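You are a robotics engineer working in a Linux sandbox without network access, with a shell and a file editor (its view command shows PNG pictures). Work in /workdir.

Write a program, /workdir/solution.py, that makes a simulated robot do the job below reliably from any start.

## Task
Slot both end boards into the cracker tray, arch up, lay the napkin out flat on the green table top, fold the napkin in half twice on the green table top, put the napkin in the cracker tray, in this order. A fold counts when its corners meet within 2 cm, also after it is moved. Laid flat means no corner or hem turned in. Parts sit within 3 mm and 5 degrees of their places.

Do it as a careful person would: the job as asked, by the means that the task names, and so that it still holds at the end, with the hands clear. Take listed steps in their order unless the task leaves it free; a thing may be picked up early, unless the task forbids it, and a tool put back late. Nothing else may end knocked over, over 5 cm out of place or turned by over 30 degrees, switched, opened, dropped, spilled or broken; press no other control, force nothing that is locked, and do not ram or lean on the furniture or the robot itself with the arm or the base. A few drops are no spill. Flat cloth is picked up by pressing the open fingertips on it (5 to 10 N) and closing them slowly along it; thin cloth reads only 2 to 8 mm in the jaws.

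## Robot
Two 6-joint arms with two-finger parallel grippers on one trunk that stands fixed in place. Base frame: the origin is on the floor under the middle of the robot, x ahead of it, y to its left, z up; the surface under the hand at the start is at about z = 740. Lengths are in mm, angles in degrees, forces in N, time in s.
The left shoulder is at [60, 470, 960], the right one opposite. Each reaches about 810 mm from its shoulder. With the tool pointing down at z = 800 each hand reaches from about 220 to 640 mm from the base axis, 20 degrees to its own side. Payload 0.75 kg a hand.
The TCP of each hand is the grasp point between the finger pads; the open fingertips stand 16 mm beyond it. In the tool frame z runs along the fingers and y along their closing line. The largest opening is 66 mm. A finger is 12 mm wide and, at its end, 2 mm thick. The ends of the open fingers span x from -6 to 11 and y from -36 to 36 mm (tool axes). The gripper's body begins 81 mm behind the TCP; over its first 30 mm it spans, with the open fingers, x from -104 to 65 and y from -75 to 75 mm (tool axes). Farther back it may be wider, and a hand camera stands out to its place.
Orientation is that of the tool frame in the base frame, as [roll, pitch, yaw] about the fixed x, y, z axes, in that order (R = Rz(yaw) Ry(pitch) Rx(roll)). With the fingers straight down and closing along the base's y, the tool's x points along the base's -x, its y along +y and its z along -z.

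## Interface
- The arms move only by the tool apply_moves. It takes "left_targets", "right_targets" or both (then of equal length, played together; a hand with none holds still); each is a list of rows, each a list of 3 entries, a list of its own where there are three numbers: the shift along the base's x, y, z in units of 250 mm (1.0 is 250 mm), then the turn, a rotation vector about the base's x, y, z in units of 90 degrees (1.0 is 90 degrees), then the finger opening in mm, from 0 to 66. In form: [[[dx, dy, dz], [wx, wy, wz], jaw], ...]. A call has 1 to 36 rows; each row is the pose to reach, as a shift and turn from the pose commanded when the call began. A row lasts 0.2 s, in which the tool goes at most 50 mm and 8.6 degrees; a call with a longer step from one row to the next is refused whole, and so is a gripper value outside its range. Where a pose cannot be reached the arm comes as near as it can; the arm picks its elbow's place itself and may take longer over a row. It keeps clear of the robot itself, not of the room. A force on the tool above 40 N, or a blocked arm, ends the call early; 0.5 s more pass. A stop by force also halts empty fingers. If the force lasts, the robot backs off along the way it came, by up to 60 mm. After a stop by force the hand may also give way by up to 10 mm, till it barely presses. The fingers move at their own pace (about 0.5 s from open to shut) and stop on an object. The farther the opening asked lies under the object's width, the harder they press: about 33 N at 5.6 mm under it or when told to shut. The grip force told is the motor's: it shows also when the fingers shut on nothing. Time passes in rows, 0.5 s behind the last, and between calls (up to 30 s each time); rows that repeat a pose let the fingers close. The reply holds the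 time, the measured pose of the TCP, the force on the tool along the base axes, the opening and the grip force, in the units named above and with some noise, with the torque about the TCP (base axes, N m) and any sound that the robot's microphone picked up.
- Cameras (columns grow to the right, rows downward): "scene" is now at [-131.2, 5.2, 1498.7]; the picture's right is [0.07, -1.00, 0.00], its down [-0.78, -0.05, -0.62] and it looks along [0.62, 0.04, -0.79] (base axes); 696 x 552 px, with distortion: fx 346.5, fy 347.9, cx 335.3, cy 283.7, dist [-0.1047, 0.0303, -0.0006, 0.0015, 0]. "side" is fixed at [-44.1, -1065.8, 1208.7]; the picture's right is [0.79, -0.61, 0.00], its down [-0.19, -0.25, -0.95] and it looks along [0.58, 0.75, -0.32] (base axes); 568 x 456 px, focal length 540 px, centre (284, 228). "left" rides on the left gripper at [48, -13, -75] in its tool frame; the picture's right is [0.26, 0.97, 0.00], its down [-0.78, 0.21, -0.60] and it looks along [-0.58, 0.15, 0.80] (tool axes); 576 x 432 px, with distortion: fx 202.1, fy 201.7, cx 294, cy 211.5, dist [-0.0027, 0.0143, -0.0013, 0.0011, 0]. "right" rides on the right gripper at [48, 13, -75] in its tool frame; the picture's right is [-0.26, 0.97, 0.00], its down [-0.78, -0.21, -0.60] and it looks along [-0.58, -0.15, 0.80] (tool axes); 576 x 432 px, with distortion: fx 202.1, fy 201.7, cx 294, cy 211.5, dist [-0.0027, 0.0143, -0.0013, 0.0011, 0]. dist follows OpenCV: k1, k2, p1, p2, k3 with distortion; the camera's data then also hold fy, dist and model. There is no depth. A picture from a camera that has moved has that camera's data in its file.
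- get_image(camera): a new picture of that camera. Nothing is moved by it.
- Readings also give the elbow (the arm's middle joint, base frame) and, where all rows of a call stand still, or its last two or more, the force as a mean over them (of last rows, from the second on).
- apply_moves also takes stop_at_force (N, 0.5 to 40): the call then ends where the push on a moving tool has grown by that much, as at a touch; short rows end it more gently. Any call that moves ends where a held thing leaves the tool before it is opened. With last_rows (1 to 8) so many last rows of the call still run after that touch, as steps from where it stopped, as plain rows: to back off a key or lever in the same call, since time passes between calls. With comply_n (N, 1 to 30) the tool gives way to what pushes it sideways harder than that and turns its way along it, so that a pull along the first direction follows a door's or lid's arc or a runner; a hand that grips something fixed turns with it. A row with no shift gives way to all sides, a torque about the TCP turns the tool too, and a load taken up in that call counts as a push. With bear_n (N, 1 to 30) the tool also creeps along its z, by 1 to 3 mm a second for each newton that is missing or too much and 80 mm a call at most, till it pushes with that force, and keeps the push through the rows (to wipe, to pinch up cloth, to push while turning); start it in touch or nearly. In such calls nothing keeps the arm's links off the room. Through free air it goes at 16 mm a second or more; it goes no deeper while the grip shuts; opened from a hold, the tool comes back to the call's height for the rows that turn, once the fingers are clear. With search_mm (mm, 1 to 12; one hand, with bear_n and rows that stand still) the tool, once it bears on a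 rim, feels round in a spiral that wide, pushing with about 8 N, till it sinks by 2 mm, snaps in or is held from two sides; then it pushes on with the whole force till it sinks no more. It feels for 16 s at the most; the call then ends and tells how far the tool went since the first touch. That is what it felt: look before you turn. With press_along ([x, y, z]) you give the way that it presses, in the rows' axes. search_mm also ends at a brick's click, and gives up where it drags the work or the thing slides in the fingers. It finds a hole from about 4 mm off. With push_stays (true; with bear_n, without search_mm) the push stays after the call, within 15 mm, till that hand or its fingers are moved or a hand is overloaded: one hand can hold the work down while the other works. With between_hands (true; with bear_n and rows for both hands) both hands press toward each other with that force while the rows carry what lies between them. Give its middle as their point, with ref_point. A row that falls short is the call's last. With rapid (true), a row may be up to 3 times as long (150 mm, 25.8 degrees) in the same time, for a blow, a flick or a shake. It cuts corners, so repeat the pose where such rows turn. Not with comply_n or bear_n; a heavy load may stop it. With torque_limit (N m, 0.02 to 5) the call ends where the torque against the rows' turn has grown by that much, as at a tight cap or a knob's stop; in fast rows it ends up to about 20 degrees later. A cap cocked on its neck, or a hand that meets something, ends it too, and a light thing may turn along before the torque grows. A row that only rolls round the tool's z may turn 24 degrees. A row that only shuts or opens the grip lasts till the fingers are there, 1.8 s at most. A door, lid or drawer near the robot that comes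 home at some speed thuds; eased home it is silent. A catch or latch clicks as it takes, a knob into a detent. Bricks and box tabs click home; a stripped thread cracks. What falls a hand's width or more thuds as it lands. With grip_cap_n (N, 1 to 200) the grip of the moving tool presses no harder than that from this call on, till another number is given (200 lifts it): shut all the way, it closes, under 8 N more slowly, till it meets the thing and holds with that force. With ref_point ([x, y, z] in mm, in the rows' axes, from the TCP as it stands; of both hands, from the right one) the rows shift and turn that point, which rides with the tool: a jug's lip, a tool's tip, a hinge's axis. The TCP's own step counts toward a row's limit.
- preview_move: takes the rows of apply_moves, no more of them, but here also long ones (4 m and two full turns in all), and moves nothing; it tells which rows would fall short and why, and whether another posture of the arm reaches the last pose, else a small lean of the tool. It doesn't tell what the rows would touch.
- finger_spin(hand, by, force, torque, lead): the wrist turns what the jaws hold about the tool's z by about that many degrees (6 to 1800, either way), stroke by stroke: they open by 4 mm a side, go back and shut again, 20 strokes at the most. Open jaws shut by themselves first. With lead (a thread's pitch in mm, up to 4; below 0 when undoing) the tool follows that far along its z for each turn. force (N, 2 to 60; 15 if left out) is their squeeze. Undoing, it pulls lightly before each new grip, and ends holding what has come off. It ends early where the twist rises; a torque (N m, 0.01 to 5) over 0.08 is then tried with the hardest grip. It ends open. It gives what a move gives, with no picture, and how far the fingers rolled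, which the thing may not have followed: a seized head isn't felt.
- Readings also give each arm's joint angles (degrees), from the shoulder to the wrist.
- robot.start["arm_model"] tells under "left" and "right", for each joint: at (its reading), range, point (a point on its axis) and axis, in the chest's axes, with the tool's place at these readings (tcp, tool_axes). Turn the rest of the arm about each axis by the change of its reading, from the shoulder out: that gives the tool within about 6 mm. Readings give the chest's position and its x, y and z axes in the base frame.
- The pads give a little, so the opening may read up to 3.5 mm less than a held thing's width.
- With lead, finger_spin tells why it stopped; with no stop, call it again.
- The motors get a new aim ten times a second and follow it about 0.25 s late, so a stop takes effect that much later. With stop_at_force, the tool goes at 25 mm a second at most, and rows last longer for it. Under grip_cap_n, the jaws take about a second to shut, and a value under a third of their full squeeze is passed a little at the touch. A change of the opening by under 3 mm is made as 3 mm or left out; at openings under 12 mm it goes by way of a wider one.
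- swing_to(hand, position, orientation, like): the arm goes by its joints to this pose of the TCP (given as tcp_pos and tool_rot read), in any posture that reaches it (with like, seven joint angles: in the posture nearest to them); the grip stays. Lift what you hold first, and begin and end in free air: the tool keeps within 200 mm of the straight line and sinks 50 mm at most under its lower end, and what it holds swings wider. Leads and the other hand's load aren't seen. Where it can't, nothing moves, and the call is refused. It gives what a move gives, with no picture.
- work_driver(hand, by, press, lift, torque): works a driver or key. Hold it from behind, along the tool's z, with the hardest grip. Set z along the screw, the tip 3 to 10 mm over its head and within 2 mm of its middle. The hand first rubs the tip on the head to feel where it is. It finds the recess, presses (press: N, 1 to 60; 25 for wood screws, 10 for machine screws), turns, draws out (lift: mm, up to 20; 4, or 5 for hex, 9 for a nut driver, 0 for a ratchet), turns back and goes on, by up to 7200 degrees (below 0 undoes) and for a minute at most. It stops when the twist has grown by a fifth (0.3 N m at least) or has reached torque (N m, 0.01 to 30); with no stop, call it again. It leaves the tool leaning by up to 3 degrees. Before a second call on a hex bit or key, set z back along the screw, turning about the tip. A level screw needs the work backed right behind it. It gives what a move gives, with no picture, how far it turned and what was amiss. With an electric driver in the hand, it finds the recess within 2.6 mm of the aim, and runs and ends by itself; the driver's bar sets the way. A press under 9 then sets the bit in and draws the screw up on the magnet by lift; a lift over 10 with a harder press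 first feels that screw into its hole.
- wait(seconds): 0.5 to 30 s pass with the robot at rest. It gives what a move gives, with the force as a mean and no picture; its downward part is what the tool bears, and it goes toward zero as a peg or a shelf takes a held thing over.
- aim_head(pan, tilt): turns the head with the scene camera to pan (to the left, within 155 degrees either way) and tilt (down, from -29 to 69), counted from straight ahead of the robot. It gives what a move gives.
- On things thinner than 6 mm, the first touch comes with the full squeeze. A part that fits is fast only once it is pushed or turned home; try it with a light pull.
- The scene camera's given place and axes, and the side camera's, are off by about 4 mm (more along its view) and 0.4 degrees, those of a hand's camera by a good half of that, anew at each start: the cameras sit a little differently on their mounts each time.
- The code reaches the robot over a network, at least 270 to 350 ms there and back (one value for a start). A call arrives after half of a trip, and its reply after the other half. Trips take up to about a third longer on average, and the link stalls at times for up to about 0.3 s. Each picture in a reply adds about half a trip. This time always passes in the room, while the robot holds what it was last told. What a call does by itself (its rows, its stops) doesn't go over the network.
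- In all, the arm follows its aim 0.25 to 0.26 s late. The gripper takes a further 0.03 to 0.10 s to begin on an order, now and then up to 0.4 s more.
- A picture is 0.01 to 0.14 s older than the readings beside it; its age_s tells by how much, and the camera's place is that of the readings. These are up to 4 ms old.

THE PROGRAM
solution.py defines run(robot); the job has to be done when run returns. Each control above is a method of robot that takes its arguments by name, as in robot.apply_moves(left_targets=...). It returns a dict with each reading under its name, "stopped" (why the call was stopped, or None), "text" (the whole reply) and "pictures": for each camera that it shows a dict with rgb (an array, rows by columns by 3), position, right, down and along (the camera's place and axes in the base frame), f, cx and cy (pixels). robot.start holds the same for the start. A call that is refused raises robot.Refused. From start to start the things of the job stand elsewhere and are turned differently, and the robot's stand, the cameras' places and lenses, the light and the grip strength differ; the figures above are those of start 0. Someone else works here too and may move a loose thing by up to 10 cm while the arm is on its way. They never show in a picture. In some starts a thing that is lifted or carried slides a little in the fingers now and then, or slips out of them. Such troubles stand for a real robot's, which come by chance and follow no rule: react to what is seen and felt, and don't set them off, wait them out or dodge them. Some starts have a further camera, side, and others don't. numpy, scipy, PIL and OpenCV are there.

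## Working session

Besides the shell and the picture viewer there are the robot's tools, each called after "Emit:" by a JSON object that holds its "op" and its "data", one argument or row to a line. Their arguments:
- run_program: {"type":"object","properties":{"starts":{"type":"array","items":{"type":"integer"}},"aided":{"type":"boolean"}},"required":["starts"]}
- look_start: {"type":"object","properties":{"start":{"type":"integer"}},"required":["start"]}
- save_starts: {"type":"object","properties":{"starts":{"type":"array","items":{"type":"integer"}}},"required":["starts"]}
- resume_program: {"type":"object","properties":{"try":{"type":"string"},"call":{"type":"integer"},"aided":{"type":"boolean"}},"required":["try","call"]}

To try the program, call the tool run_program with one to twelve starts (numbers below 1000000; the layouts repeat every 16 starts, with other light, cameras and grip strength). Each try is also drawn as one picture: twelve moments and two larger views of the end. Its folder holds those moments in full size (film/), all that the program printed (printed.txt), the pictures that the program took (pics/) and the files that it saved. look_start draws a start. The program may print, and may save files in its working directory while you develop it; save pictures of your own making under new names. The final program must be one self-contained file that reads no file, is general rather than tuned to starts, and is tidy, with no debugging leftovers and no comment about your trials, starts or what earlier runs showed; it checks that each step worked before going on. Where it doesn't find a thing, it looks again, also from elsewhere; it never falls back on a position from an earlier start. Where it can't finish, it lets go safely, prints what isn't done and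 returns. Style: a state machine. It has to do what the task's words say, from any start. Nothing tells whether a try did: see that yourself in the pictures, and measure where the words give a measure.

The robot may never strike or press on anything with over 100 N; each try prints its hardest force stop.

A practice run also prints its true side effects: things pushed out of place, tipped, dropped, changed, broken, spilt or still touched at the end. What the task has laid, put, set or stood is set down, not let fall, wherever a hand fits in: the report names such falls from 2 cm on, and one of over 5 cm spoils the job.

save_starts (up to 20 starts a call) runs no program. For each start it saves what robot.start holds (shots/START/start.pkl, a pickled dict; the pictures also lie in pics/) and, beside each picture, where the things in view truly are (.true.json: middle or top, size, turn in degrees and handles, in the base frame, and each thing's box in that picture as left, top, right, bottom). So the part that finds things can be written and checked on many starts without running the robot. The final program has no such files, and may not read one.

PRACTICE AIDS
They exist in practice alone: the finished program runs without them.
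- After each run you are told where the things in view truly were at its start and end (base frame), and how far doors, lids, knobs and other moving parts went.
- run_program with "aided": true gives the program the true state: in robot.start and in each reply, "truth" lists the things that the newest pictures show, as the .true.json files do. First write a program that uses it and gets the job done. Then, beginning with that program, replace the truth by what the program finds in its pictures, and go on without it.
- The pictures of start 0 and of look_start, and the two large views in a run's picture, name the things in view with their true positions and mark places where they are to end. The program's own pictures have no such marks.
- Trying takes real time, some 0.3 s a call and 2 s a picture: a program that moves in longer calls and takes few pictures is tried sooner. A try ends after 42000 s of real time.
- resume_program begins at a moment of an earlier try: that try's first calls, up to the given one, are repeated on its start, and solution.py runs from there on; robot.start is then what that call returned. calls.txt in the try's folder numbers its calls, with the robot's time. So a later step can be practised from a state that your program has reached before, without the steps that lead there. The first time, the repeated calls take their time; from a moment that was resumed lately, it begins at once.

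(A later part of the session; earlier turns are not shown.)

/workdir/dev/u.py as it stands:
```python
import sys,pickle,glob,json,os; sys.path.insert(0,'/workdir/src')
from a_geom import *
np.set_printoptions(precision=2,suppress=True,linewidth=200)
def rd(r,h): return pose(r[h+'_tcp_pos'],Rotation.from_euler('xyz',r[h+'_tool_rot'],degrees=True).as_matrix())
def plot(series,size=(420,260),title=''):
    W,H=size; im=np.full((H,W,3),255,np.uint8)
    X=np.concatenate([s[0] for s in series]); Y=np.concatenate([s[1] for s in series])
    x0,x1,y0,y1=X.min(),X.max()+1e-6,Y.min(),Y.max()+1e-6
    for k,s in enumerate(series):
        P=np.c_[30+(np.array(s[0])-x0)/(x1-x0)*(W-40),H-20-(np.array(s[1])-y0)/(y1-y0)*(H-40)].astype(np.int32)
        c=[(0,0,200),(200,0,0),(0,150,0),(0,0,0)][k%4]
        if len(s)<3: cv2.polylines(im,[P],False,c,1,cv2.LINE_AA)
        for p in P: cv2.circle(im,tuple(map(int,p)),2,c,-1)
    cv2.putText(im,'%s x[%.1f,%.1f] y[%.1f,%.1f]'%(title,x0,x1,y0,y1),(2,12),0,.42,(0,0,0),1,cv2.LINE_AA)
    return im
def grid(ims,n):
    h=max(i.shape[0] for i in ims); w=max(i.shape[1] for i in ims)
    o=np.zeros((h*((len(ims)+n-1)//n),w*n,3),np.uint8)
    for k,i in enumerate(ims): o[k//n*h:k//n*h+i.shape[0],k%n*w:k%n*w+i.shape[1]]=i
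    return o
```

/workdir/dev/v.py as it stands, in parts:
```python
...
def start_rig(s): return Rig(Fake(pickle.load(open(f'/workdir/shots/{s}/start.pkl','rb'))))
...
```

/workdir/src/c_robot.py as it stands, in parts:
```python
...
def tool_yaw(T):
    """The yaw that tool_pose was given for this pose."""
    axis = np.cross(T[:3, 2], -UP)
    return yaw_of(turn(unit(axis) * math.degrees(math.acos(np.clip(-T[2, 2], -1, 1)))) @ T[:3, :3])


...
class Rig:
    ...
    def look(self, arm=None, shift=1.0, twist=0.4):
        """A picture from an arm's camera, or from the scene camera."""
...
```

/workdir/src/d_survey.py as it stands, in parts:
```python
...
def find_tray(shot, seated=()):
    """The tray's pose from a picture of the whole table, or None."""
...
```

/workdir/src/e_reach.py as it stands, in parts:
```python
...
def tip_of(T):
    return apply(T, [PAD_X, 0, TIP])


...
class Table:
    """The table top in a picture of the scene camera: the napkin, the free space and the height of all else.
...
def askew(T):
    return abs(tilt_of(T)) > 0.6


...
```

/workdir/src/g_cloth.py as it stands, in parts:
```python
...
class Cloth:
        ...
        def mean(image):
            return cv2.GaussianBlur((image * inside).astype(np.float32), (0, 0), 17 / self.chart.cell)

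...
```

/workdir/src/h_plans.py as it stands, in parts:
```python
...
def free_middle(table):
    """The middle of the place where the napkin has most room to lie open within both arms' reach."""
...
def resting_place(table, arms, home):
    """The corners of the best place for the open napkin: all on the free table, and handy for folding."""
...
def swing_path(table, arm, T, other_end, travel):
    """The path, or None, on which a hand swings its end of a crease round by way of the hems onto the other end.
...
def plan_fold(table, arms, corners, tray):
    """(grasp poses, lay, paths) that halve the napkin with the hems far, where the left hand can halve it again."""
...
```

```bash
cd /workdir; cat src/e_reach.py; cat src/c_robot.py
```

```text
# ---------------------------------------------------------------- the table at one look, and where the hands can go

PLATFORM_X, PLATFORM_TOP, NEAREST_TOUCH, LOW_THINGS = 176.0, 828.0, 230.0, 68.0
DOWN = [0.0, 0.0, -1.0]
WIDE_GAP, PINCH_GAP, STROKE_GAP = 66.0, 46.0, 12.0

# From the napkin's white checks to its yellow ones: how much yellower, and how much redder, they are than the table.
GINGHAM_COLOURS = ((-0.1, 0.0, 0.1, 0.3, 0.5, 0.9), (0.165, 0.215, 0.255, 0.305, 0.345, 0.385))


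def tip_pose(point, yaw, lean=0.0, toward=None):
    """Like tool_pose, for the point between the fingertips."""
    return tool_pose(point, yaw, lean, toward) @ pose([-PAD_X, 0, -TIP])


def touch_pose(point, yaw, lean, toward, gap):
    """Like tool_pose, for the lowest part of the fingertips."""
    T = tool_pose((0, 0, 0), yaw, lean, toward)
    return shifted(T, point - touch_of(T, gap))


def touch_of(T, gap=0.0):
    ends = apply(T, box([-1.0, 9.4], [-gap / 2, gap / 2], [TIP]))
    return ends[ends[:, 2] < ends[:, 2].min() + 0.3].mean(axis=0)


def tip_of(T):
    return apply(T, [PAD_X, 0, TIP])


def tilt_of(T):
    """By how many degrees the fingertip on the tool's +y side stands higher than the other."""
    return math.degrees(math.asin(T[2, 1]))


def about_tips(T, swing):
    """The pose turned about its fingertips by a rotation vector."""
    return pose(tip_of(T) + turn(swing) @ (T[:3, 3] - tip_of(T)), turn(swing) @ T[:3, :3])


def tipped(T, angle):
    """The pose with its tilt grown by this angle."""
    return about_tips(T, unit(np.cross(T[:3, 1], UP)) * angle)


def hand_points(gap):
    """Points on the outside of the hand behind the fingertips, in the tool's axes."""
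    half, carriers = gap / 2, min(gap / 2 + 56, 75)
    return np.vstack([box([-8, 16], [-half - 11, half + 11], [-5]), box([-17, 23], [-half - 24, half + 24], [-30]),
                      box([-25, 31], [-carriers, 0, carriers], [-48]), box([70], [-25, 0, 25], [-72, -110]),
                      box([-35, -20, 15, 32, 47, 62], [-76, -38, 0, 38, 76], [-78]), box([-35, 62], [-76, 0, 76], [-110]),
                      box([-88, -70, -52], [-35, 0, 35], [-92]), box([-106], [-35, 0, 35], [-92, -130, -170, -215])])


def depth_in(mask):
    """For each cell, how many cells it lies inside the mask; below 0 outside."""
    return ndimage.distance_transform_edt(mask) - ndimage.distance_transform_edt(~mask)


def cloth_mask(shot, chart, z, allowed, least_wood=0.0):
    """The chart's cells that the gingham covers: its yellow checks and what is not green, wood or paper round them.

    Sunlit white checks have the colour of wood, so a patch of that colour may be asked to have a least radius.
    """
    pixels = chart.pixels(shot, z)
    red, yellow, light = (shot.sample(image, pixels) for image in (shot.red, shot.yellow, shot.light))
    wood = cv2.GaussianBlur((red - np.interp(yellow, *GINGHAM_COLOURS)).astype(np.float32), (0, 0), 3 / chart.cell) > 0.045
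    wood &= grown(grown(grown(wood & (yellow < 0.33), 2), -2 - least_wood / chart.cell), 1.5 * least_wood / chart.cell)
    paper = (yellow < -0.07) & (light > 0.8)
    paper = ndimage.binary_dilation(grown(paper & (yellow < -0.1), -9 / chart.cell), iterations=25, mask=paper)
    other = (red > 0.095) & (red < 0.46) & ~wood & ~grown(paper, 1) & (light * np.exp(red) > 0.8) & shot.clear(pixels) & allowed
    checks = other & (yellow > 0.3)
    pale = other & (red < 0.24) & (light > 0.7)
    near = 18 / chart.cell
    other = grown(grown(other, 2), -2)
    parts = patches(grown(checks & grown(pale, near), 1.9 * near) & grown(other, -2))
    if not parts:
        return None
    core = max(parts, key=lambda part: np.sum(part & checks))
    if np.sum(core & checks) * chart.cell ** 2 < 250:
        return None
    return ndimage.binary_fill_holes(grown(core, 3) & other)


class Table:
    """The table top in a picture of the scene camera: the napkin, the free space and the height of all else.

    The top is seen from x = near on; its edge may lie nearer, hidden by the robot's platform.
    """

    def __init__(self, shot, tray):
        self.chart = chart = Chart((60, 960), (-760, 760), 2.0)
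        green, top = table_region(shot, chart)
        pixels = chart.pixels(shot, TABLE_Z)
        light, self.yellow = shot.sample(shot.light, pixels), shot.sample(shot.yellow, pixels)
        self.red = shot.sample(shot.rgb[..., 0], pixels) / shot.table_rgb[0]
        lit = (green & (light > 0.8)).sum(axis=1)
        self.near = chart.x[np.argmax(lit > 0.45 * np.maximum(green.sum(axis=1), 200)), 0]
        hidden = shot.on_level(shot.pixels([[PLATFORM_X, 0, PLATFORM_TOP]]))[0, 0]
        self.edge = self.near + 8 if self.near > hidden + 18 else hidden - 12
        top &= chart.x >= self.near
        rim = apply(tray, box([-127, 127], [-130, 130], [0, 45]))
        beside = ~chart.polygon(np.vstack([rim, shot.on_level(shot.pixels(rim))]))
        self.cloth = cloth_mask(shot, chart, TABLE_Z + 1, grown(top, 12) & beside, 16.0)
        self.stowed = cloth_mask(shot, chart, TABLE_Z + 14, chart.polygon(apply(tray, box([-104, 104], [-104, 104], [0]))))
        over = cloth_mask(shot, chart, TABLE_Z + WALL_TOP, chart.polygon(apply(tray, box([-170, 170], [-170, 170], [0]))))
        ring = chart.polygon(rim) & ~grown(chart.polygon(rim), -3)
        self.draped = over is not None and np.sum(over & ring) > 40
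        free = green | ~shot.clear(pixels) | (False if self.cloth is None else grown(self.cloth, 4))
        free = grown(grown(free, 4), -4) & beside & top
        front = (chart.x < self.near + 8) & (chart.y < chart.y[top].max() - 10)
        self.berth = chart.cell * depth_in(free | front & beside)
        depth = chart.cell * ndimage.distance_transform_edt(~(free | front))
        paper = grown(grown(~free & (self.yellow < -0.09) & (light > 0.85), -3), 24)
        height = np.where(paper | ~top, np.minimum(3.3 * depth, 280), np.minimum(8 * depth, LOW_THINGS))
        height[~beside] = WALL_TOP
        along, aside = np.abs(apply(inverse(tray), chart.place(np.moveaxis(np.indices(height.shape), 0, -1)))[..., :2]).transpose(2, 0, 1)
        arch = TRAY_FLOOR + np.interp(along, [50, BOARD_HALF], [BOARD_HEIGHT, 36])
        height = np.select([(along < BOARD_HALF) & (np.abs(aside - SLOT_Y) < 4), (along < 112) & (aside < 131), (along < 129) & (aside < 132)],
                           [arch, TRAY_FLOOR, WALL_TOP], height)
        height[chart.x < PLATFORM_X] = PLATFORM_TOP - TABLE_Z
        self.height = TABLE_Z + ndimage.maximum_filter(height, 7)

    def at(self, image, points):
        cells = np.clip(self.chart.cells(points).round().astype(int), 0, np.array(image.shape) - 1)
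        return image[cells[..., 0], cells[..., 1]]

    def admits(self, T, gap):
        """Whether a hand at this pose keeps clear of the table and of what stands on it."""
        points = apply(T, hand_points(gap))
        return np.all(points[:, 2] > self.at(self.height, points) + 4)

    def crowding(self, points, margin, front):
        """By how many mm each set of points comes too near to other things, and reaches over this front line."""
        return (np.maximum(margin - self.at(self.berth, points).min(axis=-1), 0),
                np.maximum(front - points[..., 0].min(axis=-1), 0))

    def bears(self, arm, T, gap):
        """The arm's slack for setting the fingertips down in this pose; below 0 if it cannot."""
        if tip_of(T)[0] < max(NEAREST_TOUCH, self.near + 4):
            return -1.0
        slack = min(arm.slack(T), arm.slack(shifted(T, UP * 45))) - 3
        return slack if slack < 0 or self.admits(T, gap) else -1.0

    def stances(self, arm, point, along, gap=PINCH_GAP, level=0.0):
        """(cost, pose) for both open fingertips on the table about a point, closing along a bearing."""
        found = []
        for yaw, lean in itertools.product((along + 90, along - 90), range(-45, 46, 5)):
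            T = touch_pose(np.array([point[0], point[1], TABLE_Z + level]), yaw, lean, yaw, gap)
            slack = self.bears(arm, T, gap)
            if slack > 0:
                found.append(((lean / 25) ** 2 + effort(arm, T, slack), T))
        return found

    def holds(self, arm, point, yaw, last, twist):
        """(cost, pose) for the shut fingertips at a point in the air, as upright as may be, coming from the last pose."""
        found, outward = [], bearing(np.asarray(point) - SHOULDER[arm.name])
        roll, low = arm.joints(last)[5], point[2] < TABLE_Z + 25
        leans = [(0, 0, 0)] + [(0, lean, outward + side) for lean in range(8, 81, 8)
                               for side in (0, -35, 35, -70, 70, -120, 120, 180) if abs(side) < 60 or lean < 40]
        leans += [(off, lean, yaw + off + side) for lean in range(6, 49, 6) for side in (0, 180)
                  for off in ({0, -twist, twist, -twist / 2, twist / 2} if low else (0,))]
        for off, lean, toward in leans:
            T = tip_pose(point, yaw + off, lean, toward)
            slack = arm.slack(T)
            if slack > 4 and abs(arm.joints(T)[5] - roll) < 120 and self.admits(T, PINCH_GAP if low else STROKE_GAP):
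                found.append((lean / 30 + abs(off) / 40 + apart(T, last)[1] / 60 + max(14 - slack, 0) / 4
                              + 2 * (low and askew(T)), T))
        return found

    def carry(self, start, stations, twist=0.0):
        """Paths of poses from the start poses through stations (per arm: fingertip point and yaw), or None."""
        paths, last = {arm: [] for arm in start}, start
        for station in stations:
            found = best_together({arm: self.holds(arm, *station[arm], last[arm], twist) for arm in start}, 12)
            if found is None or any(arm.slack(blend(last[arm], T, part)) < 1
                                    for arm, T in found[1].items() for part in (0.25, 0.5, 0.75)):
                return None
            last = found[1]
            for arm, T in last.items():
                paths[arm].append(T)
        return paths

    def strokes(self, arm, points, spin=0.0):
        """(cost, path) for fingertips that slide over the table through these points while they turn by this angle."""
        found, outward = [], bearing(max(np.subtract(points, SHOULDER[arm.name]), key=np.linalg.norm))
        for off, lean, side in itertools.product((0, -40, 40, -80, 80), range(0, 55, 9), (0, -45, 45, 180)):
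            path, slack = [], 90.0 if lean or not side else -1.0
            for point, part in zip(points, np.linspace(-0.5, 0.5, len(points))):
                if slack > 0:
                    path.append(touch_pose(point, outward + 180 + off + part * spin, lean, outward + side, STROKE_GAP))
                    slack = min(slack, self.bears(arm, path[-1], STROKE_GAP))
            if slack > 0 and arm.follows(path):
                found.append(((lean / 25) ** 2 + (off / 90) ** 2 + max(11 - slack, 0) / 6, path))
        return found


def effort(arm, T, slack):
    """A cost for a pose near the end of the arm's reach or of its wrist's roll."""
    return max(11 - slack, 0) / 6 + (max(abs(arm.joints(T)[5]) - 100, 0) / 50) ** 2


def askew(T):
    return abs(tilt_of(T)) > 0.6


def hands_apart(poses, gap):
    if len(poses) < 2:
        return True
    wrists = [apply(T, box([0], [0], [-115, -145, -175, -WRIST_TO_TCP])) for T in poses]
    bodies = [apply(T, hand_points(gap)) for T in poses]
    return math.dist(wrists[0][-1], wrists[1][-1]) > 185 and all(spatial.distance.cdist(a, b).min() > least for a, b, least in (
        (*bodies, 34), (wrists[0], bodies[1], 63), (wrists[1], bodies[0], 63)))


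def best_together(options, gap):
    """The cheapest (cost, pose or path per arm) of each arm's options with which the hands keep apart, or None."""
    lists = [sorted(found, key=lambda option: option[0])[:24] for found in options.values()]
    for choice in sorted(itertools.product(*lists), key=lambda choice: sum(option[0] for option in choice)):
        if all(hands_apart(poses, gap) for poses in zip(*(np.reshape(option[1], (-1, 4, 4)) for option in choice))):
            return sum(option[0] for option in choice), {arm: option[1] for arm, option in zip(options, choice)}
    return None


# ---------------------------------------------------------------- the robot

class Setback(Exception):
    """A step did not work out; the state machine looks again and decides what to do."""


JOINT_AXES = (2, 1, 1, 2, 1, 2)
JOINT_GIVE = np.array([0.046, 0.016, 0.021, 0.0, 0.0, 0.0])
PAD_X = 4.2
CAMERA_AT = np.array([48.0, 0.0, -75.0])
BLADE = np.vstack([box([-1.0, 9.4], [0.0, 0.8], [TIP]),
                   [[-17.2, 4.4, -30], [22.5, 4.4, -30], [-13.0, 20.0, -30], [17.4, 23.5, -30]]])
FINGER_COVER = [np.vstack([box([-1, 10], [0, 2], [TIP]), box([-25], [6, 12], [-54]),
                           box([22], [4, 24], [-32]), box([24], [4, 30], [-62])]),
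                np.vstack([box([-25, 22], [6, 58], [-70, -40]), box([31], [8, 44], [-70, -46])])]
HAND_COVER = [box([-35, 65], [-78, 78], [-125, -68]), box([-110, 40], [-35, 35], [-215, -100])]


def command_for(q, side):
    """What the soft joints must be told so as to stand at q, on this side (-1 to 1) of their dead bands."""
    upper = rot_y(q[1])
    fore = upper @ rot_y(q[2])
    levers = np.array([upper[0] @ UPPER_ARM, FOREARM * fore[0, 2],
                       WRIST_TO_TCP * (fore @ rot_z(q[3]) @ rot_y(q[4]))[0, 2]]) / FOREARM
    shoulder, elbow = levers @ [1.0, 0.7, 0.3], levers @ [0.0, 1.0, 0.45]
    return q - [0, shoulder, 0.68 * elbow, 0, 0, 0] + side * [0.25, 0.18 + 0.43 * abs(shoulder), 0.5, 0.15, 0.22, 0.2]


def finger_parts(parts, gap):
    return [(part + [0, gap / 2, 0]) * [1, side, 1] for side in (1, -1) for part in parts]


def tool_pose(point, yaw, lean=0.0, toward=None):
    """The tool with its x toward the bearing yaw and its fingers leaning toward another (or the same) bearing."""
    toward = yaw if toward is None else toward
    return pose(point, turn(-heading(toward + 90) * lean) @ rot_z(yaw + 180) @ rot_y(180))


def tool_yaw(T):
    """The yaw that tool_pose was given for this pose."""
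    axis = np.cross(T[:3, 2], -UP)
    return yaw_of(turn(unit(axis) * math.degrees(math.acos(np.clip(-T[2, 2], -1, 1)))) @ T[:3, :3])


def viewing_pose(target, eye, yaw, slant=0.0):
    """The tool with its camera at eye and the target this many degrees off the fingers' line, toward the tool's -x."""
    start = tool_pose((0, 0, 0), yaw, -slant, yaw + 180)[:3, :3]
    have, want = start @ rot_y(-slant)[:, 2], unit(np.asarray(target) - eye)
    rotation = turn(unit(np.cross(have, want)) * math.degrees(math.acos(np.clip(have @ want, -1, 1)))) @ start
    return pose(eye - rotation @ CAMERA_AT, rotation)


def camera_pose(picture):
    u, _, v = np.linalg.svd(np.column_stack([picture["right"], picture["down"], picture["along"]]))
    return pose(picture["position"], u @ v)


class Arm:
    """One arm: its readings, and what is known about the errors in them."""

    def __init__(self, name, reply):
        self.name, self.jaw = name, 66.0
        self.offsets, self.mount = np.zeros(6), np.eye(4)
        self.side, self.floor, self.pressing = np.zeros(6), 0.0, False
        self.read(reply)

    def read(self, reply):
        rotation = Rotation.from_euler("xyz", reply[self.name + "_tool_rot"], degrees=True).as_matrix()
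        self.reading = pose(reply[self.name + "_tcp_pos"], rotation)
        self.gap, self.force = reply[self.name + "_finger_gap"], np.array(reply[self.name + "_force"], float)
        told = np.delete(reply[self.name + "_joint angles"], 2) * ([-1, 1, 1, -1, 1, -1] if self.name == "left" else 1)
        exact = joints_for(self.name, self.reading)
        self.q = exact if exact is not None and np.abs(exact - told).max() < 1.5 else told

    @property
    def pose(self):
        return forward(self.name, self.q + self.offsets)

    @property
    def tip(self):
        return apply(self.pose, [PAD_X, 0, TIP])

    def joints(self, T):
        q = joints_for(self.name, T)
        if q is None:
            raise Setback(f"a pose is out of the {self.name} arm's reach")
        return q - self.offsets

    def commanded(self):
        """The pose that the arm has been told, which lies inside the table while it bears on that."""
        if not self.pressing:
            return forward(self.name, command_for(self.q, self.side))
        levers = np.array([forward(self.name, self.q + step)[:3, 3] - self.reading[:3, 3] for step in np.eye(6)])
        return forward(self.name, command_for(self.q, np.zeros(6)) - JOINT_GIVE * (levers @ self.force))

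    def lead(self, rows):
        """The poses to command for rows of (joint angles, opening), each joint led through its dead band."""
        last, commands = self.q, []
        for q, jaw in rows:
            push = np.clip(np.abs(q - last) / 0.08 - 0.5, 0, 1)
            self.side, last = self.side + push * (np.sign(q - last) - self.side), np.where(push > 0, q, last)
            commands.append((forward(self.name, command_for(q, self.side)), jaw))
        return commands

    def slack(self, T):
        """Degrees left to the nearest joint's end or the wrist's straight posture; below 0 out of reach."""
        q = joints_for(self.name, T)
        if q is None:
            return -90.0
        q = q - self.offsets
        return min(np.min(q - JOINT_LOW), np.min(JOINT_HIGH - q), q[4] - 8.0)

    def follows(self, path):
        """Whether no joint has to swing round between these poses."""
        return np.abs(np.diff([self.joints(T) for T in path], axis=0)).max(initial=0) < 75

    def nearest(self, T):
        """This pose, leaning outward as much as it takes to bring it within reach."""
        axis = -heading(bearing(T[:3, 3] - SHOULDER[self.name]) + 90)
        leaning = (pose(T[:3, 3], turn(axis * lean) @ T[:3, :3]) for lean in (0, 4, 8, -8, 14, -14, 22, 32))
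        return next((P for P in leaning if self.slack(P) > 1), T)

    def route(self, A, B):
        """Poses from A to B that turn about the vertical, the way that the wrist allows."""
        a, b = self.joints(A), self.joints(B)
        likely = (b - a) @ [1, 0, 0, -0.5, 0, -1]
        swing, poses = likely + wrap(tool_yaw(B) - tool_yaw(A) - likely), [A]
        for part in (0.2, 0.4, 0.6, 0.8):
            T = blend(A @ pose(rotation=A[:3, :3].T @ rot_z(part * swing) @ A[:3, :3]),
                      B @ pose(rotation=B[:3, :3].T @ rot_z((part - 1) * swing) @ B[:3, :3]), part)
            inward, plain = heading(bearing(SHOULDER[self.name] - T[:3, 3])), a + part * (b - a)
            nearer = (shifted(T, inward * step) for step in (0, 15, 30, 60, 90))
            poses.append(next((P for P in nearer if self.slack(P) > 1 and np.abs(self.joints(P) - plain).max() < 60),
                              forward(self.name, plain + self.offsets)))
        return poses + [B]

    def covers(self):
        """Convex hulls round the arm's links, in the base frame."""
        q = self.q + self.offsets
        upper = pose(SHOULDER[self.name], rot_z(q[0]) @ rot_y(q[1]))
        fore = upper @ pose(UPPER_ARM, rot_y(q[2]))
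        return ([apply(upper, box([-35, 35], [-55, 55], [-60, 330])),
                 apply(fore, box([-35, 35], [-50, 50], [-90, 130])), apply(fore, box([-38, 38], [-35, 35], [130, 330]))]
                + [apply(self.pose, part) for part in HAND_COVER + finger_parts(FINGER_COVER, self.gap)])


class Rig:
    """Moves the arms to true poses and takes pictures with calibrated cameras."""

    def __init__(self, robot):
        self.robot = robot
        self.left, self.right = Arm("left", robot.start), Arm("right", robot.start)
        self.head_error, self.head_doubt = np.eye(4), (5.0, 0.4)

    def call(self, control, **arguments):
        try:
            reply = getattr(self.robot, control)(**arguments)
        except self.robot.Refused as refusal:
            raise Setback(f"{control} was refused: {refusal}") from None
        if "left_tcp_pos" in reply:
            self.left.read(reply)
            self.right.read(reply)
        return reply

    def look(self, arm=None, shift=1.0, twist=0.4):
        """A picture from an arm's camera, or from the scene camera."""
        name = "scene" if arm is None else arm.name
        picture = self.call("get_image", camera=name)["pictures"][name]
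        if arm is None:
            shot = Shot(picture, Frame(camera_pose(picture) @ self.head_error, Play(*self.head_doubt)))
        else:
            hand = Frame(arm.pose, Play(shift, twist))
            shot = Shot(picture, Frame(inverse(arm.reading) @ camera_pose(picture) @ arm.mount, parent=hand))
            shot.hand = hand
            for part in finger_parts(FINGER_COVER, arm.gap):
                shot.hide(apply(arm.pose, part), 3)
        for other in (self.left, self.right):
            for part in other.covers() if other is not arm else ():
                shot.hide(part, 2)
        shot.trim_hidden()
        return shot

    def play(self, tracks, **options):
        """Runs rows (joint angles, opening) per arm, with long steps parted and in as many calls as it takes."""
        pressing, commands = "bear_n" in options, {}
        for arm in tracks:
            arm.pressing &= not pressing
            commands[arm], arm.pressing = [(arm.commanded(), arm.jaw)], pressing
        for rows in zip(*[arm.lead(rows) for arm, rows in tracks.items()]):
            count = math.ceil(max(np.max(np.divide(apart(done[-1][0], T), [48.0, 8.3]), initial=0.1)
                                  for done, (T, _) in zip(commands.values(), rows)))
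            for done, (T, jaw) in zip(commands.values(), rows):
                done += [(blend(done[-1][0], T, (k + 1) / count), jaw) for k in range(count)]
        for first in range(0, max(map(len, commands.values())) - 1, 36):
            parts = {arm: rows[first:first + 37] for arm, rows in commands.items()}
            reply = self.call("apply_moves", **options, **{arm.name + "_targets": [
                [((T[:3, 3] - start[:3, 3]) / 250).tolist(), (turn_vector(T[:3, :3] @ start[:3, :3].T) / 90).tolist(), float(jaw)]
                for T, jaw in rows] for arm, ((start, _), *rows) in parts.items()})
            for arm, rows in parts.items():
                arm.jaw = rows[-1][1]
            if reply["stopped"] or any(apart(arm.reading, rows[-1][0])[0] > 70 for arm, rows in parts.items()):
                break
        return reply

    def move(self, paths, jaw=None, speed=170.0, hold=0, by_joints=False, **options):
        """Moves arms together along paths of true poses, at this many mm a second at most."""
        paths = {arm: [arm.pose] + (path if isinstance(path, list) else [path]) for arm, path in paths.items()}
        tracks = {arm: [] for arm in paths}
        for leg in range(1, len(next(iter(paths.values())))):
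            curves = {arm: self.curve(arm, *path[leg - 1:leg + 1], by_joints) for arm, path in paths.items()}
            count = max(self.row_count(arm, curve, speed) for arm, curve in curves.items())
            for arm, curve in curves.items():
                opening = arm.jaw if jaw is None else jaw.get(arm, arm.jaw) if isinstance(jaw, dict) else jaw
                tracks[arm] += [(curve((k + 1) / count), opening) for k in range(count)]
        return self.play({arm: rows + rows[-1:] * hold for arm, rows in tracks.items()}, **options)

    @staticmethod
    def curve(arm, A, B, by_joints):
        if by_joints:
            a, b = arm.joints(A), arm.joints(B)
            return lambda part: a + part * (b - a)
        return lambda part: arm.joints(blend(A, B, part))

    @staticmethod
    def row_count(arm, curve, speed):
        poses = [forward(arm.name, curve(part)) for part in np.linspace(0, 1, 7)]
        length, angle = 6 * np.max([apart(a, b) for a, b in zip(poses, poses[1:])], axis=0)
        return max(math.ceil(length / min(speed * 0.2, 36.0)), math.ceil(angle / 6.2), 1)

    def settle(self, goals, within=1.5, tries=2):
        """Corrects the arms until they stand this close to their goals."""
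        for _ in range(tries):
            off = {arm: T for arm, T in goals.items() if np.dot(apart(arm.pose, T), [1.0, 1.5]) > within}
            if off:
                self.move(off, speed=80)

    def travel(self, goals, jaw=None, height=900.0):
        """Takes arms to poses by way of a safe height."""
        paths = {}
        for arm, goal in goals.items():
            paths[arm] = arm.route(*(self.raised(arm, T, height) for T in (arm.pose, goal))) + [goal]
        reply = self.move(paths, jaw, by_joints=True)
        for arm, goal in goals.items():
            if reply["stopped"] or apart(arm.pose, goal)[0] > 30:
                raise Setback(f"the {arm.name} arm did not arrive")

    def park(self, *arms):
        """Takes the hands up and aside, out of the scene camera's view of the table."""
        goals = {arm: tool_pose([270, 480 if arm is self.left else -520, 1080], 180) for arm in arms}
        goals = {arm: T for arm, T in goals.items() if apart(arm.pose, T)[0] > 30}
        try:
            if goals:
                self.travel(goals)
        except Setback:
            for arm in goals:
                away = unit((arm.pose[:3, 3] - (self.right if arm is self.left else self.left).pose[:3, 3]) * [0.3, 1, 0])
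                self.move({arm: [arm.nearest(shifted(arm.pose, away * step + UP * step / 3)) for step in (45, 90)]})
            for arm, T in goals.items():
                self.travel({arm: T})

    @staticmethod
    def raised(arm, T, height):
        for part in (1.0, 0.75, 0.5, 0.25):
            higher = shifted(T, UP * part * max(height - T[2, 3], 0))
            if arm.slack(higher) > 0:
                return higher
        return T

    def grip(self, arms, jaw, **options):
        """Opens or shuts the fingers where the hands stand."""
        return self.play({arm: [(arm.q, jaw)] * 2 for arm in arms}, **options)
```

```bash
cd /workdir; cat dev/v.py; cat > dev/t78.py <<'E'
from v import *
import time,multiprocessing as mp
def lean(T): return math.degrees(math.acos(min(-T[2,2],1)))
def pn(poses): return ' '.join('%s%s y%.0f l%.0f%s'%(a.name[0],tip_of(T)[:2].round().astype(int),tool_yaw(T),lean(T),'A'*bool(askew(T))) for a,T in poses.items())
def one(s):
    g=start_rig(s); sh=g.look(); tray=find_tray(sh,[]); t=Table(sh,tray); arms=(g.left,g.right); home=free_middle(t); out='%d near %d home %s'%(s,t.near,home[:2])
    C=resting_place(t,arms,home); t0=time.time()
    p=plan_fold(t,arms,C,tray)
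    if p is None: return out+' NO FOLD'
    poses,lay,paths=p
    out+=' rest %s -> %s line %d (%.0fs)'%(C.mean(0)[:2].round(),pn({a:p[-1] for a,p in paths.items()}),lay.line,time.time()-t0)
    sw=swing_path(t,g.left,paths[g.left][-1],tip_of(paths[g.right][-1]),lay.travel)[g.left]; out+=' swing lean %s'%[round(lean(T)) for T in sw]
    return out
if __name__=='__main__':
    with mp.Pool(2) as p: print('\n'.join(p.map(one,[int(a) for a in sys.argv[1:]] or range(16))))
E
cd dev; time python3 t78.py
```

```text
from u import *
import re
for f in sorted(glob.glob('/workdir/src/[b-y]_*.py')): exec(compile(open(f).read(),f,'exec'))
def draw(shot,bodies,others=(),k=2,crop=None):
    im=cv2.resize(shot.rgb[:,:,::-1].astype(np.uint8),None,fx=k,fy=k,interpolation=cv2.INTER_CUBIC)
    for c in cv2.findContours(shot.hidden,cv2.RETR_LIST,cv2.CHAIN_APPROX_NONE)[0]: cv2.polylines(im,[c*k],True,(255,128,0),1)
    A=[]
    for b in bodies:
        e=Edges(shot,b,list(bodies)+list(others))
        if not len(e.at): continue
        e.seek_edge(1.5); A.append(e.at)
        for p,w,m in zip(e.at,e.weight/e.density,e.misses()):
            cv2.circle(im,tuple(np.round(((p+.5)*k-.5)*16).astype(int)),14,(255,255,0) if w>.3 and abs(m)<.8 else (0,0,255),-1,cv2.LINE_AA,4)
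    if crop and A:
        A=np.vstack(A); a=np.maximum((A.min(0)-crop)*k,0).astype(int); b=((A.max(0)+crop)*k).astype(int); im=im[a[1]:b[1],a[0]:b[0]]
    return im
class Fake:
    class Refused(Exception): pass
    def __init__(s,start): s.start=start
    def get_image(s,camera): return {'pictures':s.start['pictures']}
def start_rig(s): return Rig(Fake(pickle.load(open(f'/workdir/shots/{s}/start.pkl','rb'))))
def start_truth(s): return json.load(open(f'/workdir/shots/{s}/pics/000_scene.true.json'))['things']
def load_log(run):
    d=glob.glob(f'/workdir/runs/{run}*')[0] if not os.path.isdir(run) else run
    L=pickle.load(open(d+'/log.pkl','rb')); files=sorted(glob.glob(d+'/pics/*.png'))
    by={}
    for f in files: by.setdefault(os.path.basename(f)[:-4].split('_')[1],[]).append(f)
    for cam,fs in by.items():
        ents=[e[2]['pictures'][cam] for e in L if cam in (e[2].get('pictures') or {})]
        for p,f in zip(ents[::-1],fs[::-1]): p['rgb']=cv2.imread(f)[:,:,::-1].copy(); p['file']=f
    return L
class Replay:
    class Refused(Exception): pass
    def __init__(s,L,at=0):
        s.L=L; s.k=at
        s.start=[e[2] for e in L[:at+1] if 'left_tcp_pos' in e[2]][-1]; s.truth=L[at][2].get('truth')
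    def thing(s, name): return [t for t in s.truth or [] if t["name"] == name and "centre" in t]
    def __getattr__(s,name):
        def f(**k):
            s.k+=1; n,_,r,_=s.L[s.k]
            assert n==name,(s.k,n,name)
            if 'refused' in r: raise s.Refused(r['refused'])
            if r.get('truth'): s.truth=r['truth']
            return r
        return f
def restore(rig, path):
    d = pickle.load(open(path, "rb")); rig.head_error = d["head"]; rig.head_doubt=(1.0,0.12)
    for a in (rig.left, rig.right): a.offsets, a.mount, a.side, a.jaw = d["arms"][a.name]
    return d["extra"]
def shot_at(L,k,state=None,**kw):
    g=Rig(Replay(L,k-1))
    if state: restore(g,state)
    cam=L[k][1]['camera']
    return g,g.look(None if cam=='scene' else getattr(g,cam),**kw)
0 near 246 home [430.  50.] rest [446.  50.] -> l[300 267] y-90 l0 r[300 -47] y-90 l0 line 90 (0s) swing lean [0, 0, 0, 0, 0, 0, 0, 0, 0, 0, 0, 6, 6]
1 near 302 home [480. 158.] rest [488. 170.] -> l[360 352] y-90 l0 r[360  36] y90 l12 line 90 (0s) swing lean [0, 0, 0, 0, 0, 0, 0, 0, 0, 0, 0, 0, 0]
2 near 256 home [440.  50.] rest [456.  50.] -> l[310 267] y-90 l0 r[310 -47] y-90 l0 line 90 (1s) swing lean [0, 0, 0, 0, 0, 0, 0, 0, 0, 0, 6, 6, 6]
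3 near 256 home [440.  74.] rest [456.  86.] -> l[320 289] y-90 l0 r[320 -21] y-90 l0 line 90 (0s) swing lean [0, 0, 0, 0, 0, 0, 0, 0, 0, 0, 0, 0, 0]
4 near 226 home [410. 122.] rest [418. 146.] -> l[350 289] y-90 l0 r[350 -21] y-90 l0 line 90 (0s) swing lean [0, 0, 0, 0, 0, 0, 0, 0, 0, 0, 6, 6, 6]
5 near 248 home [430.  50.] rest [446.  50.] -> l[300 267] y-90 l0 r[300 -47] y-90 l0 line 90 (0s) swing lean [0, 0, 0, 0, 0, 0, 0, 0, 0, 0, 0, 6, 6]
6 near 224 home [400.  74.] rest [408.  98.] -> l[280 255] y-90 l0 r[280 -59] y-90 l0 line 90 (0s) swing lean [0, 0, 0, 0, 0, 0, 0, 0, 0, 0, 6, 6, 6]
7 near 296 home [470.  62.] rest [494.  74.] -> l[397 275] y-100 l0 r[343 -31] y-100 l0 line 80 (0s) swing lean [0, 0, 0, 0, 0, 0, 6, 6, 6, 6, 6, 6, 6]
8 near 234 home [420.  86.] rest [436.  86.] -> l[300 291] y-90 l0 r[300 -23] y-90 l0 line 90 (0s) swing lean [0, 0, 0, 0, 0, 0, 0, 0, 0, 0, 0, 0, 0]
9 near 218 home [400.  86.] rest [416.  98.] -> l[280 255] y-90 l0 r[280 -59] y-90 l0 line 90 (0s) swing lean [0, 0, 0, 0, 0, 0, 0, 0, 0, 0, 6, 6, 6]
10 near 224 home [400. 158.] rest [424. 158.] -> l[280 253] y-90 l0 r[280 -57] y-90 l0 line 90 (0s) swing lean [0, 0, 0, 0, 0, 0, 0, 0, 0, 0, 0, 6, 6]
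11 near 244 home [430.  50.] rest [446.  50.] -> l[300 267] y-90 l0 r[300 -47] y-90 l0 line 90 (1s) swing lean [0, 0, 0, 0, 0, 0, 0, 0, 0, 0, 0, 6, 6]
12 near 246 home [430.  50.] rest [438.  50.] -> l[300 267] y-90 l0 r[300 -47] y-90 l0 line 90 (0s) swing lean [0, 0, 0, 0, 0, 0, 0, 0, 0, 0, 0, 6, 6]
13 near 224 home [400.  98.] rest [424. 122.] -> l[310 301] y-90 l0 r[310  -9] y-90 l0 line 90 (0s) swing lean [0, 0, 0, 0, 0, 0, 0, 0, 0, 0, 0, 0, 0]
14 near 240 home [430.  62.] rest [438.  74.] -> l[300 267] y-90 l0 r[300 -47] y-90 l0 line 90 (1s) swing lean [0, 0, 0, 0, 0, 0, 0, 0, 0, 0, 0, 6, 6]
15 near 222 home [400. 170.] rest [416. 170.] -> l[280 373] y-90 l0 r[280  63] y-90 l6 line 90 (0s) swing lean [0, 0, 0, 0, 0, 0, 0, 0, 0, 0, 0, 0, 0]
real	0m20.351s
user	0m38.779s
sys	0m0.520s
```

```bash
cd /workdir; for r in 061_start33 065_start60 067_start78; do echo $r; grep -n -E "took|pulled|lifted|SETBACK|=====" runs/$r/dev.txt | head -14 | cut -c1-330; done; cat runs/071_start95/printed.txt | cut -c1-600; ls runs/071_start95 runs/061_start33 runs/065_start60; cat runs/071_start95/calls.txt | sed -n 20,50p
```

```text
061_start33
1:[0 t0 r0] ===== orient
3:[16 t34 r111] ===== fetch_board
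7:[24 t49 r160] took gap 9.0 F [5.5 0.3 0.7] [32.6  0.  48.2] [('crack', [449.0, -191.0, 761.0], -166.0, 0), ('end b', [703.0, -273.0, 775.0], -117.0, 1), ('end b', [744.0, -293.0, 775.0], -117.0, 0)]
9:[26 t53 r173] lifted 9.0 [('crack', [449.0, -191.0, 761.0], -166.0, 0), ('end b', [703.0, -274.0, 856.0], -117.0, 1), ('end b', [743.0, -293.0, 775.0], -117.0, 0)]
10:[26 t53 r173] ===== seat_board
21:[43 t86 r300] ===== fetch_board
25:[53 t109 r360] took gap 9.0 F [13.2  2.3 -0.5] [45.5 -0.  43.4] [('crack', [449.0, -190.0, 761.0], -166.0, 0), ('end b', [422.0, -78.0, 777.0], -166.0, 0), ('end b', [740.0, -292.0, 775.0], -117.0, 8)]
28:[55 t112 r374] SETBACK in lift the board slipped from the fingers
29:[55 t112 r374] SETBACK in fetch_board the board slipped from the fingers
30:[55 t112 r374] ===== count_boards
31:[59 t120 r401] ===== fetch_board
32:[65 t129 r428] SETBACK in fetch_board the rack is not to be seen
33:[65 t129 r428] ===== count_boards
34:[69 t134 r442] ===== fetch_board
065_start60
1:[0 t0 r0] ===== orient
3:[16 t35 r75] ===== fetch_board
7:[24 t52 r113] took gap 9.2 F [0.3 0.4 1.1] [ 2.9  0.  47.2] [('crack', [409.0, -299.0, 761.0], -98.0, 0), ('end b', [646.0, -272.0, 775.0], -124.0, 1), ('end b', [681.0, -296.0, 775.0], -124.0, 0)]
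10:[26 t56 r125] SETBACK in lift the board slipped from the fingers
11:[26 t56 r125] SETBACK in fetch_board the board slipped from the fingers
12:[26 t56 r125] ===== count_boards
13:[30 t65 r146] ===== fetch_board
16:[38 t80 r186] SETBACK in take the board is not where it was
17:[38 t80 r186] SETBACK in fetch_board the board is not where it was
18:[38 t80 r186] ===== count_boards
19:[42 t91 r205] ===== fetch_board
20:[48 t101 r226] SETBACK in fetch_board the rack is not to be seen
21:[48 t101 r226] ===== count_boards
22:[52 t106 r237] ===== fetch_board
067_start78
1:[0 t0 r0] ===== orient
3:[16 t36 r100] ===== fetch_board
6:[24 t52 r149] took gap 9.1 F [9.2 2.3 0.3] [ 5.6 -0.  43.7] [('crack', [420.0, -298.0, 761.0], -83.0, 0), ('end b', [648.0, -266.0, 776.0], -75.0, 8), ('end b', [693.0, -253.0, 775.0], -75.0, 0)]
9:[25 t56 r169] pulled [('crack', [420.0, -298.0, 761.0], -83.0, 0), ('end b', [621.0, -267.0, 775.0], -95.0, 0), ('end b', [666.0, -268.0, 775.0], -95.0, 0)]
11:[27 t59 r188] SETBACK in lift the board slipped from the fingers
12:[27 t59 r188] SETBACK in fetch_board the board slipped from the fingers
13:[27 t59 r188] ===== count_boards
14:[31 t68 r213] ===== fetch_board
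17:[39 t83 r256] took gap 9.1 F [5.1 2.5 0.2] [ 5.5  0.  42.2] [('crack', [420.0, -298.0, 761.0], -83.0, 0), ('end b', [623.0, -266.0, 775.0], -95.0, 1), ('end b', [665.0, -268.0, 775.0], -95.0, 0)]
19:[41 t87 r269] lifted 9.1 [('crack', [420.0, -298.0, 761.0], -83.0, 0), ('end b', [620.0, -266.0, 857.0], -95.0, 2), ('end b', [665.0, -268.0, 775.0], -95.0, 0)]
20:[41 t87 r269] ===== seat_board
29:[54 t107 r340] ===== fetch_board
32:[61 t125 r400] took gap 9.1 F [-3.  -2.   3.1] [18. -0. 42.] [('crack', [420.0, -296.0, 761.0], -84.0, 0), ('end b', [304.0, -308.0, 777.0], -84.0, 0), ('end b', [665.0, -268.0, 775.0], -95.0, 3)]
34:[63 t128 r411] lifted 9.1 [('crack', [420.0, -296.0, 761.0], -84.0, 0), ('end b', [304.0, -308.0, 777.0], -84.0, 0), ('end b', [665.0, -268.0, 863.0], -95.0, 4)]
orient; fetch board; setback: Setback('the board slipped from the fingers')
count boards; fetch board; setback: Setback('the rack is not to be seen')
count boards; fetch board; setback: Setback('the rack is not to be seen')
count boards; fetch board; seat board; fetch board; setback: Setback('the rack is not to be seen')
count boards; fetch board; setback: Setback('the rack is not to be seen')
count boards; fetch board; setback: Setback('the rack is not to be seen')
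count boards; fetch board; setback: Setback('the rack is not to be seen')
count boards; give up; Not done: slot both end boards into the tray; lay the napkin out flat; fold the napkin twice; put the napkin in the tray
runs/061_start33:
calls.txt
dev.txt
film.png
log.pkl
printed.txt
solution.py
state_0.pkl
state_105.pkl
state_109.pkl
state_115.pkl
state_119.pkl
state_16.pkl
state_26.pkl
state_43.pkl
state_55.pkl
state_59.pkl
state_65.pkl
state_69.pkl
state_75.pkl
state_79.pkl
state_85.pkl
state_89.pkl
state_95.pkl
state_99.pkl

runs/065_start60:
calls.txt
dev.txt
film.png
log.pkl
printed.txt
solution.py
state_0.pkl
state_100.pkl
state_104.pkl
state_16.pkl
state_26.pkl
state_30.pkl
state_38.pkl
state_42.pkl
state_48.pkl
state_52.pkl
state_60.pkl
state_64.pkl
state_70.pkl
state_74.pkl
state_80.pkl
state_84.pkl
state_90.pkl
state_94.pkl

runs/071_start95:
calls.txt
film.png
printed.txt
solution.py
20 45.7 s get_image
21 48.2 s apply_moves
22 49.2 s apply_moves
23 50.6 s apply_moves
24 52.0 s apply_moves
25 54.7 s apply_moves
26 56.1 s apply_moves
27 57.7 s apply_moves
28 59.1 s apply_moves
29 60.7 s apply_moves
30 66.0 s apply_moves
31 66.3 s get_image
32 66.9 s get_image
33 69.8 s aim_head
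34 70.1 s get_image
35 73.2 s aim_head
36 73.5 s get_image
37 76.4 s aim_head
38 77.6 s apply_moves
39 79.0 s apply_moves
40 81.3 s apply_moves
41 81.6 s get_image
42 82.2 s get_image
43 85.0 s aim_head
44 85.3 s get_image
45 88.5 s aim_head
46 88.8 s get_image
47 91.8 s aim_head
48 93.0 s apply_moves
49 94.5 s apply_moves
50 96.8 s apply_moves
```

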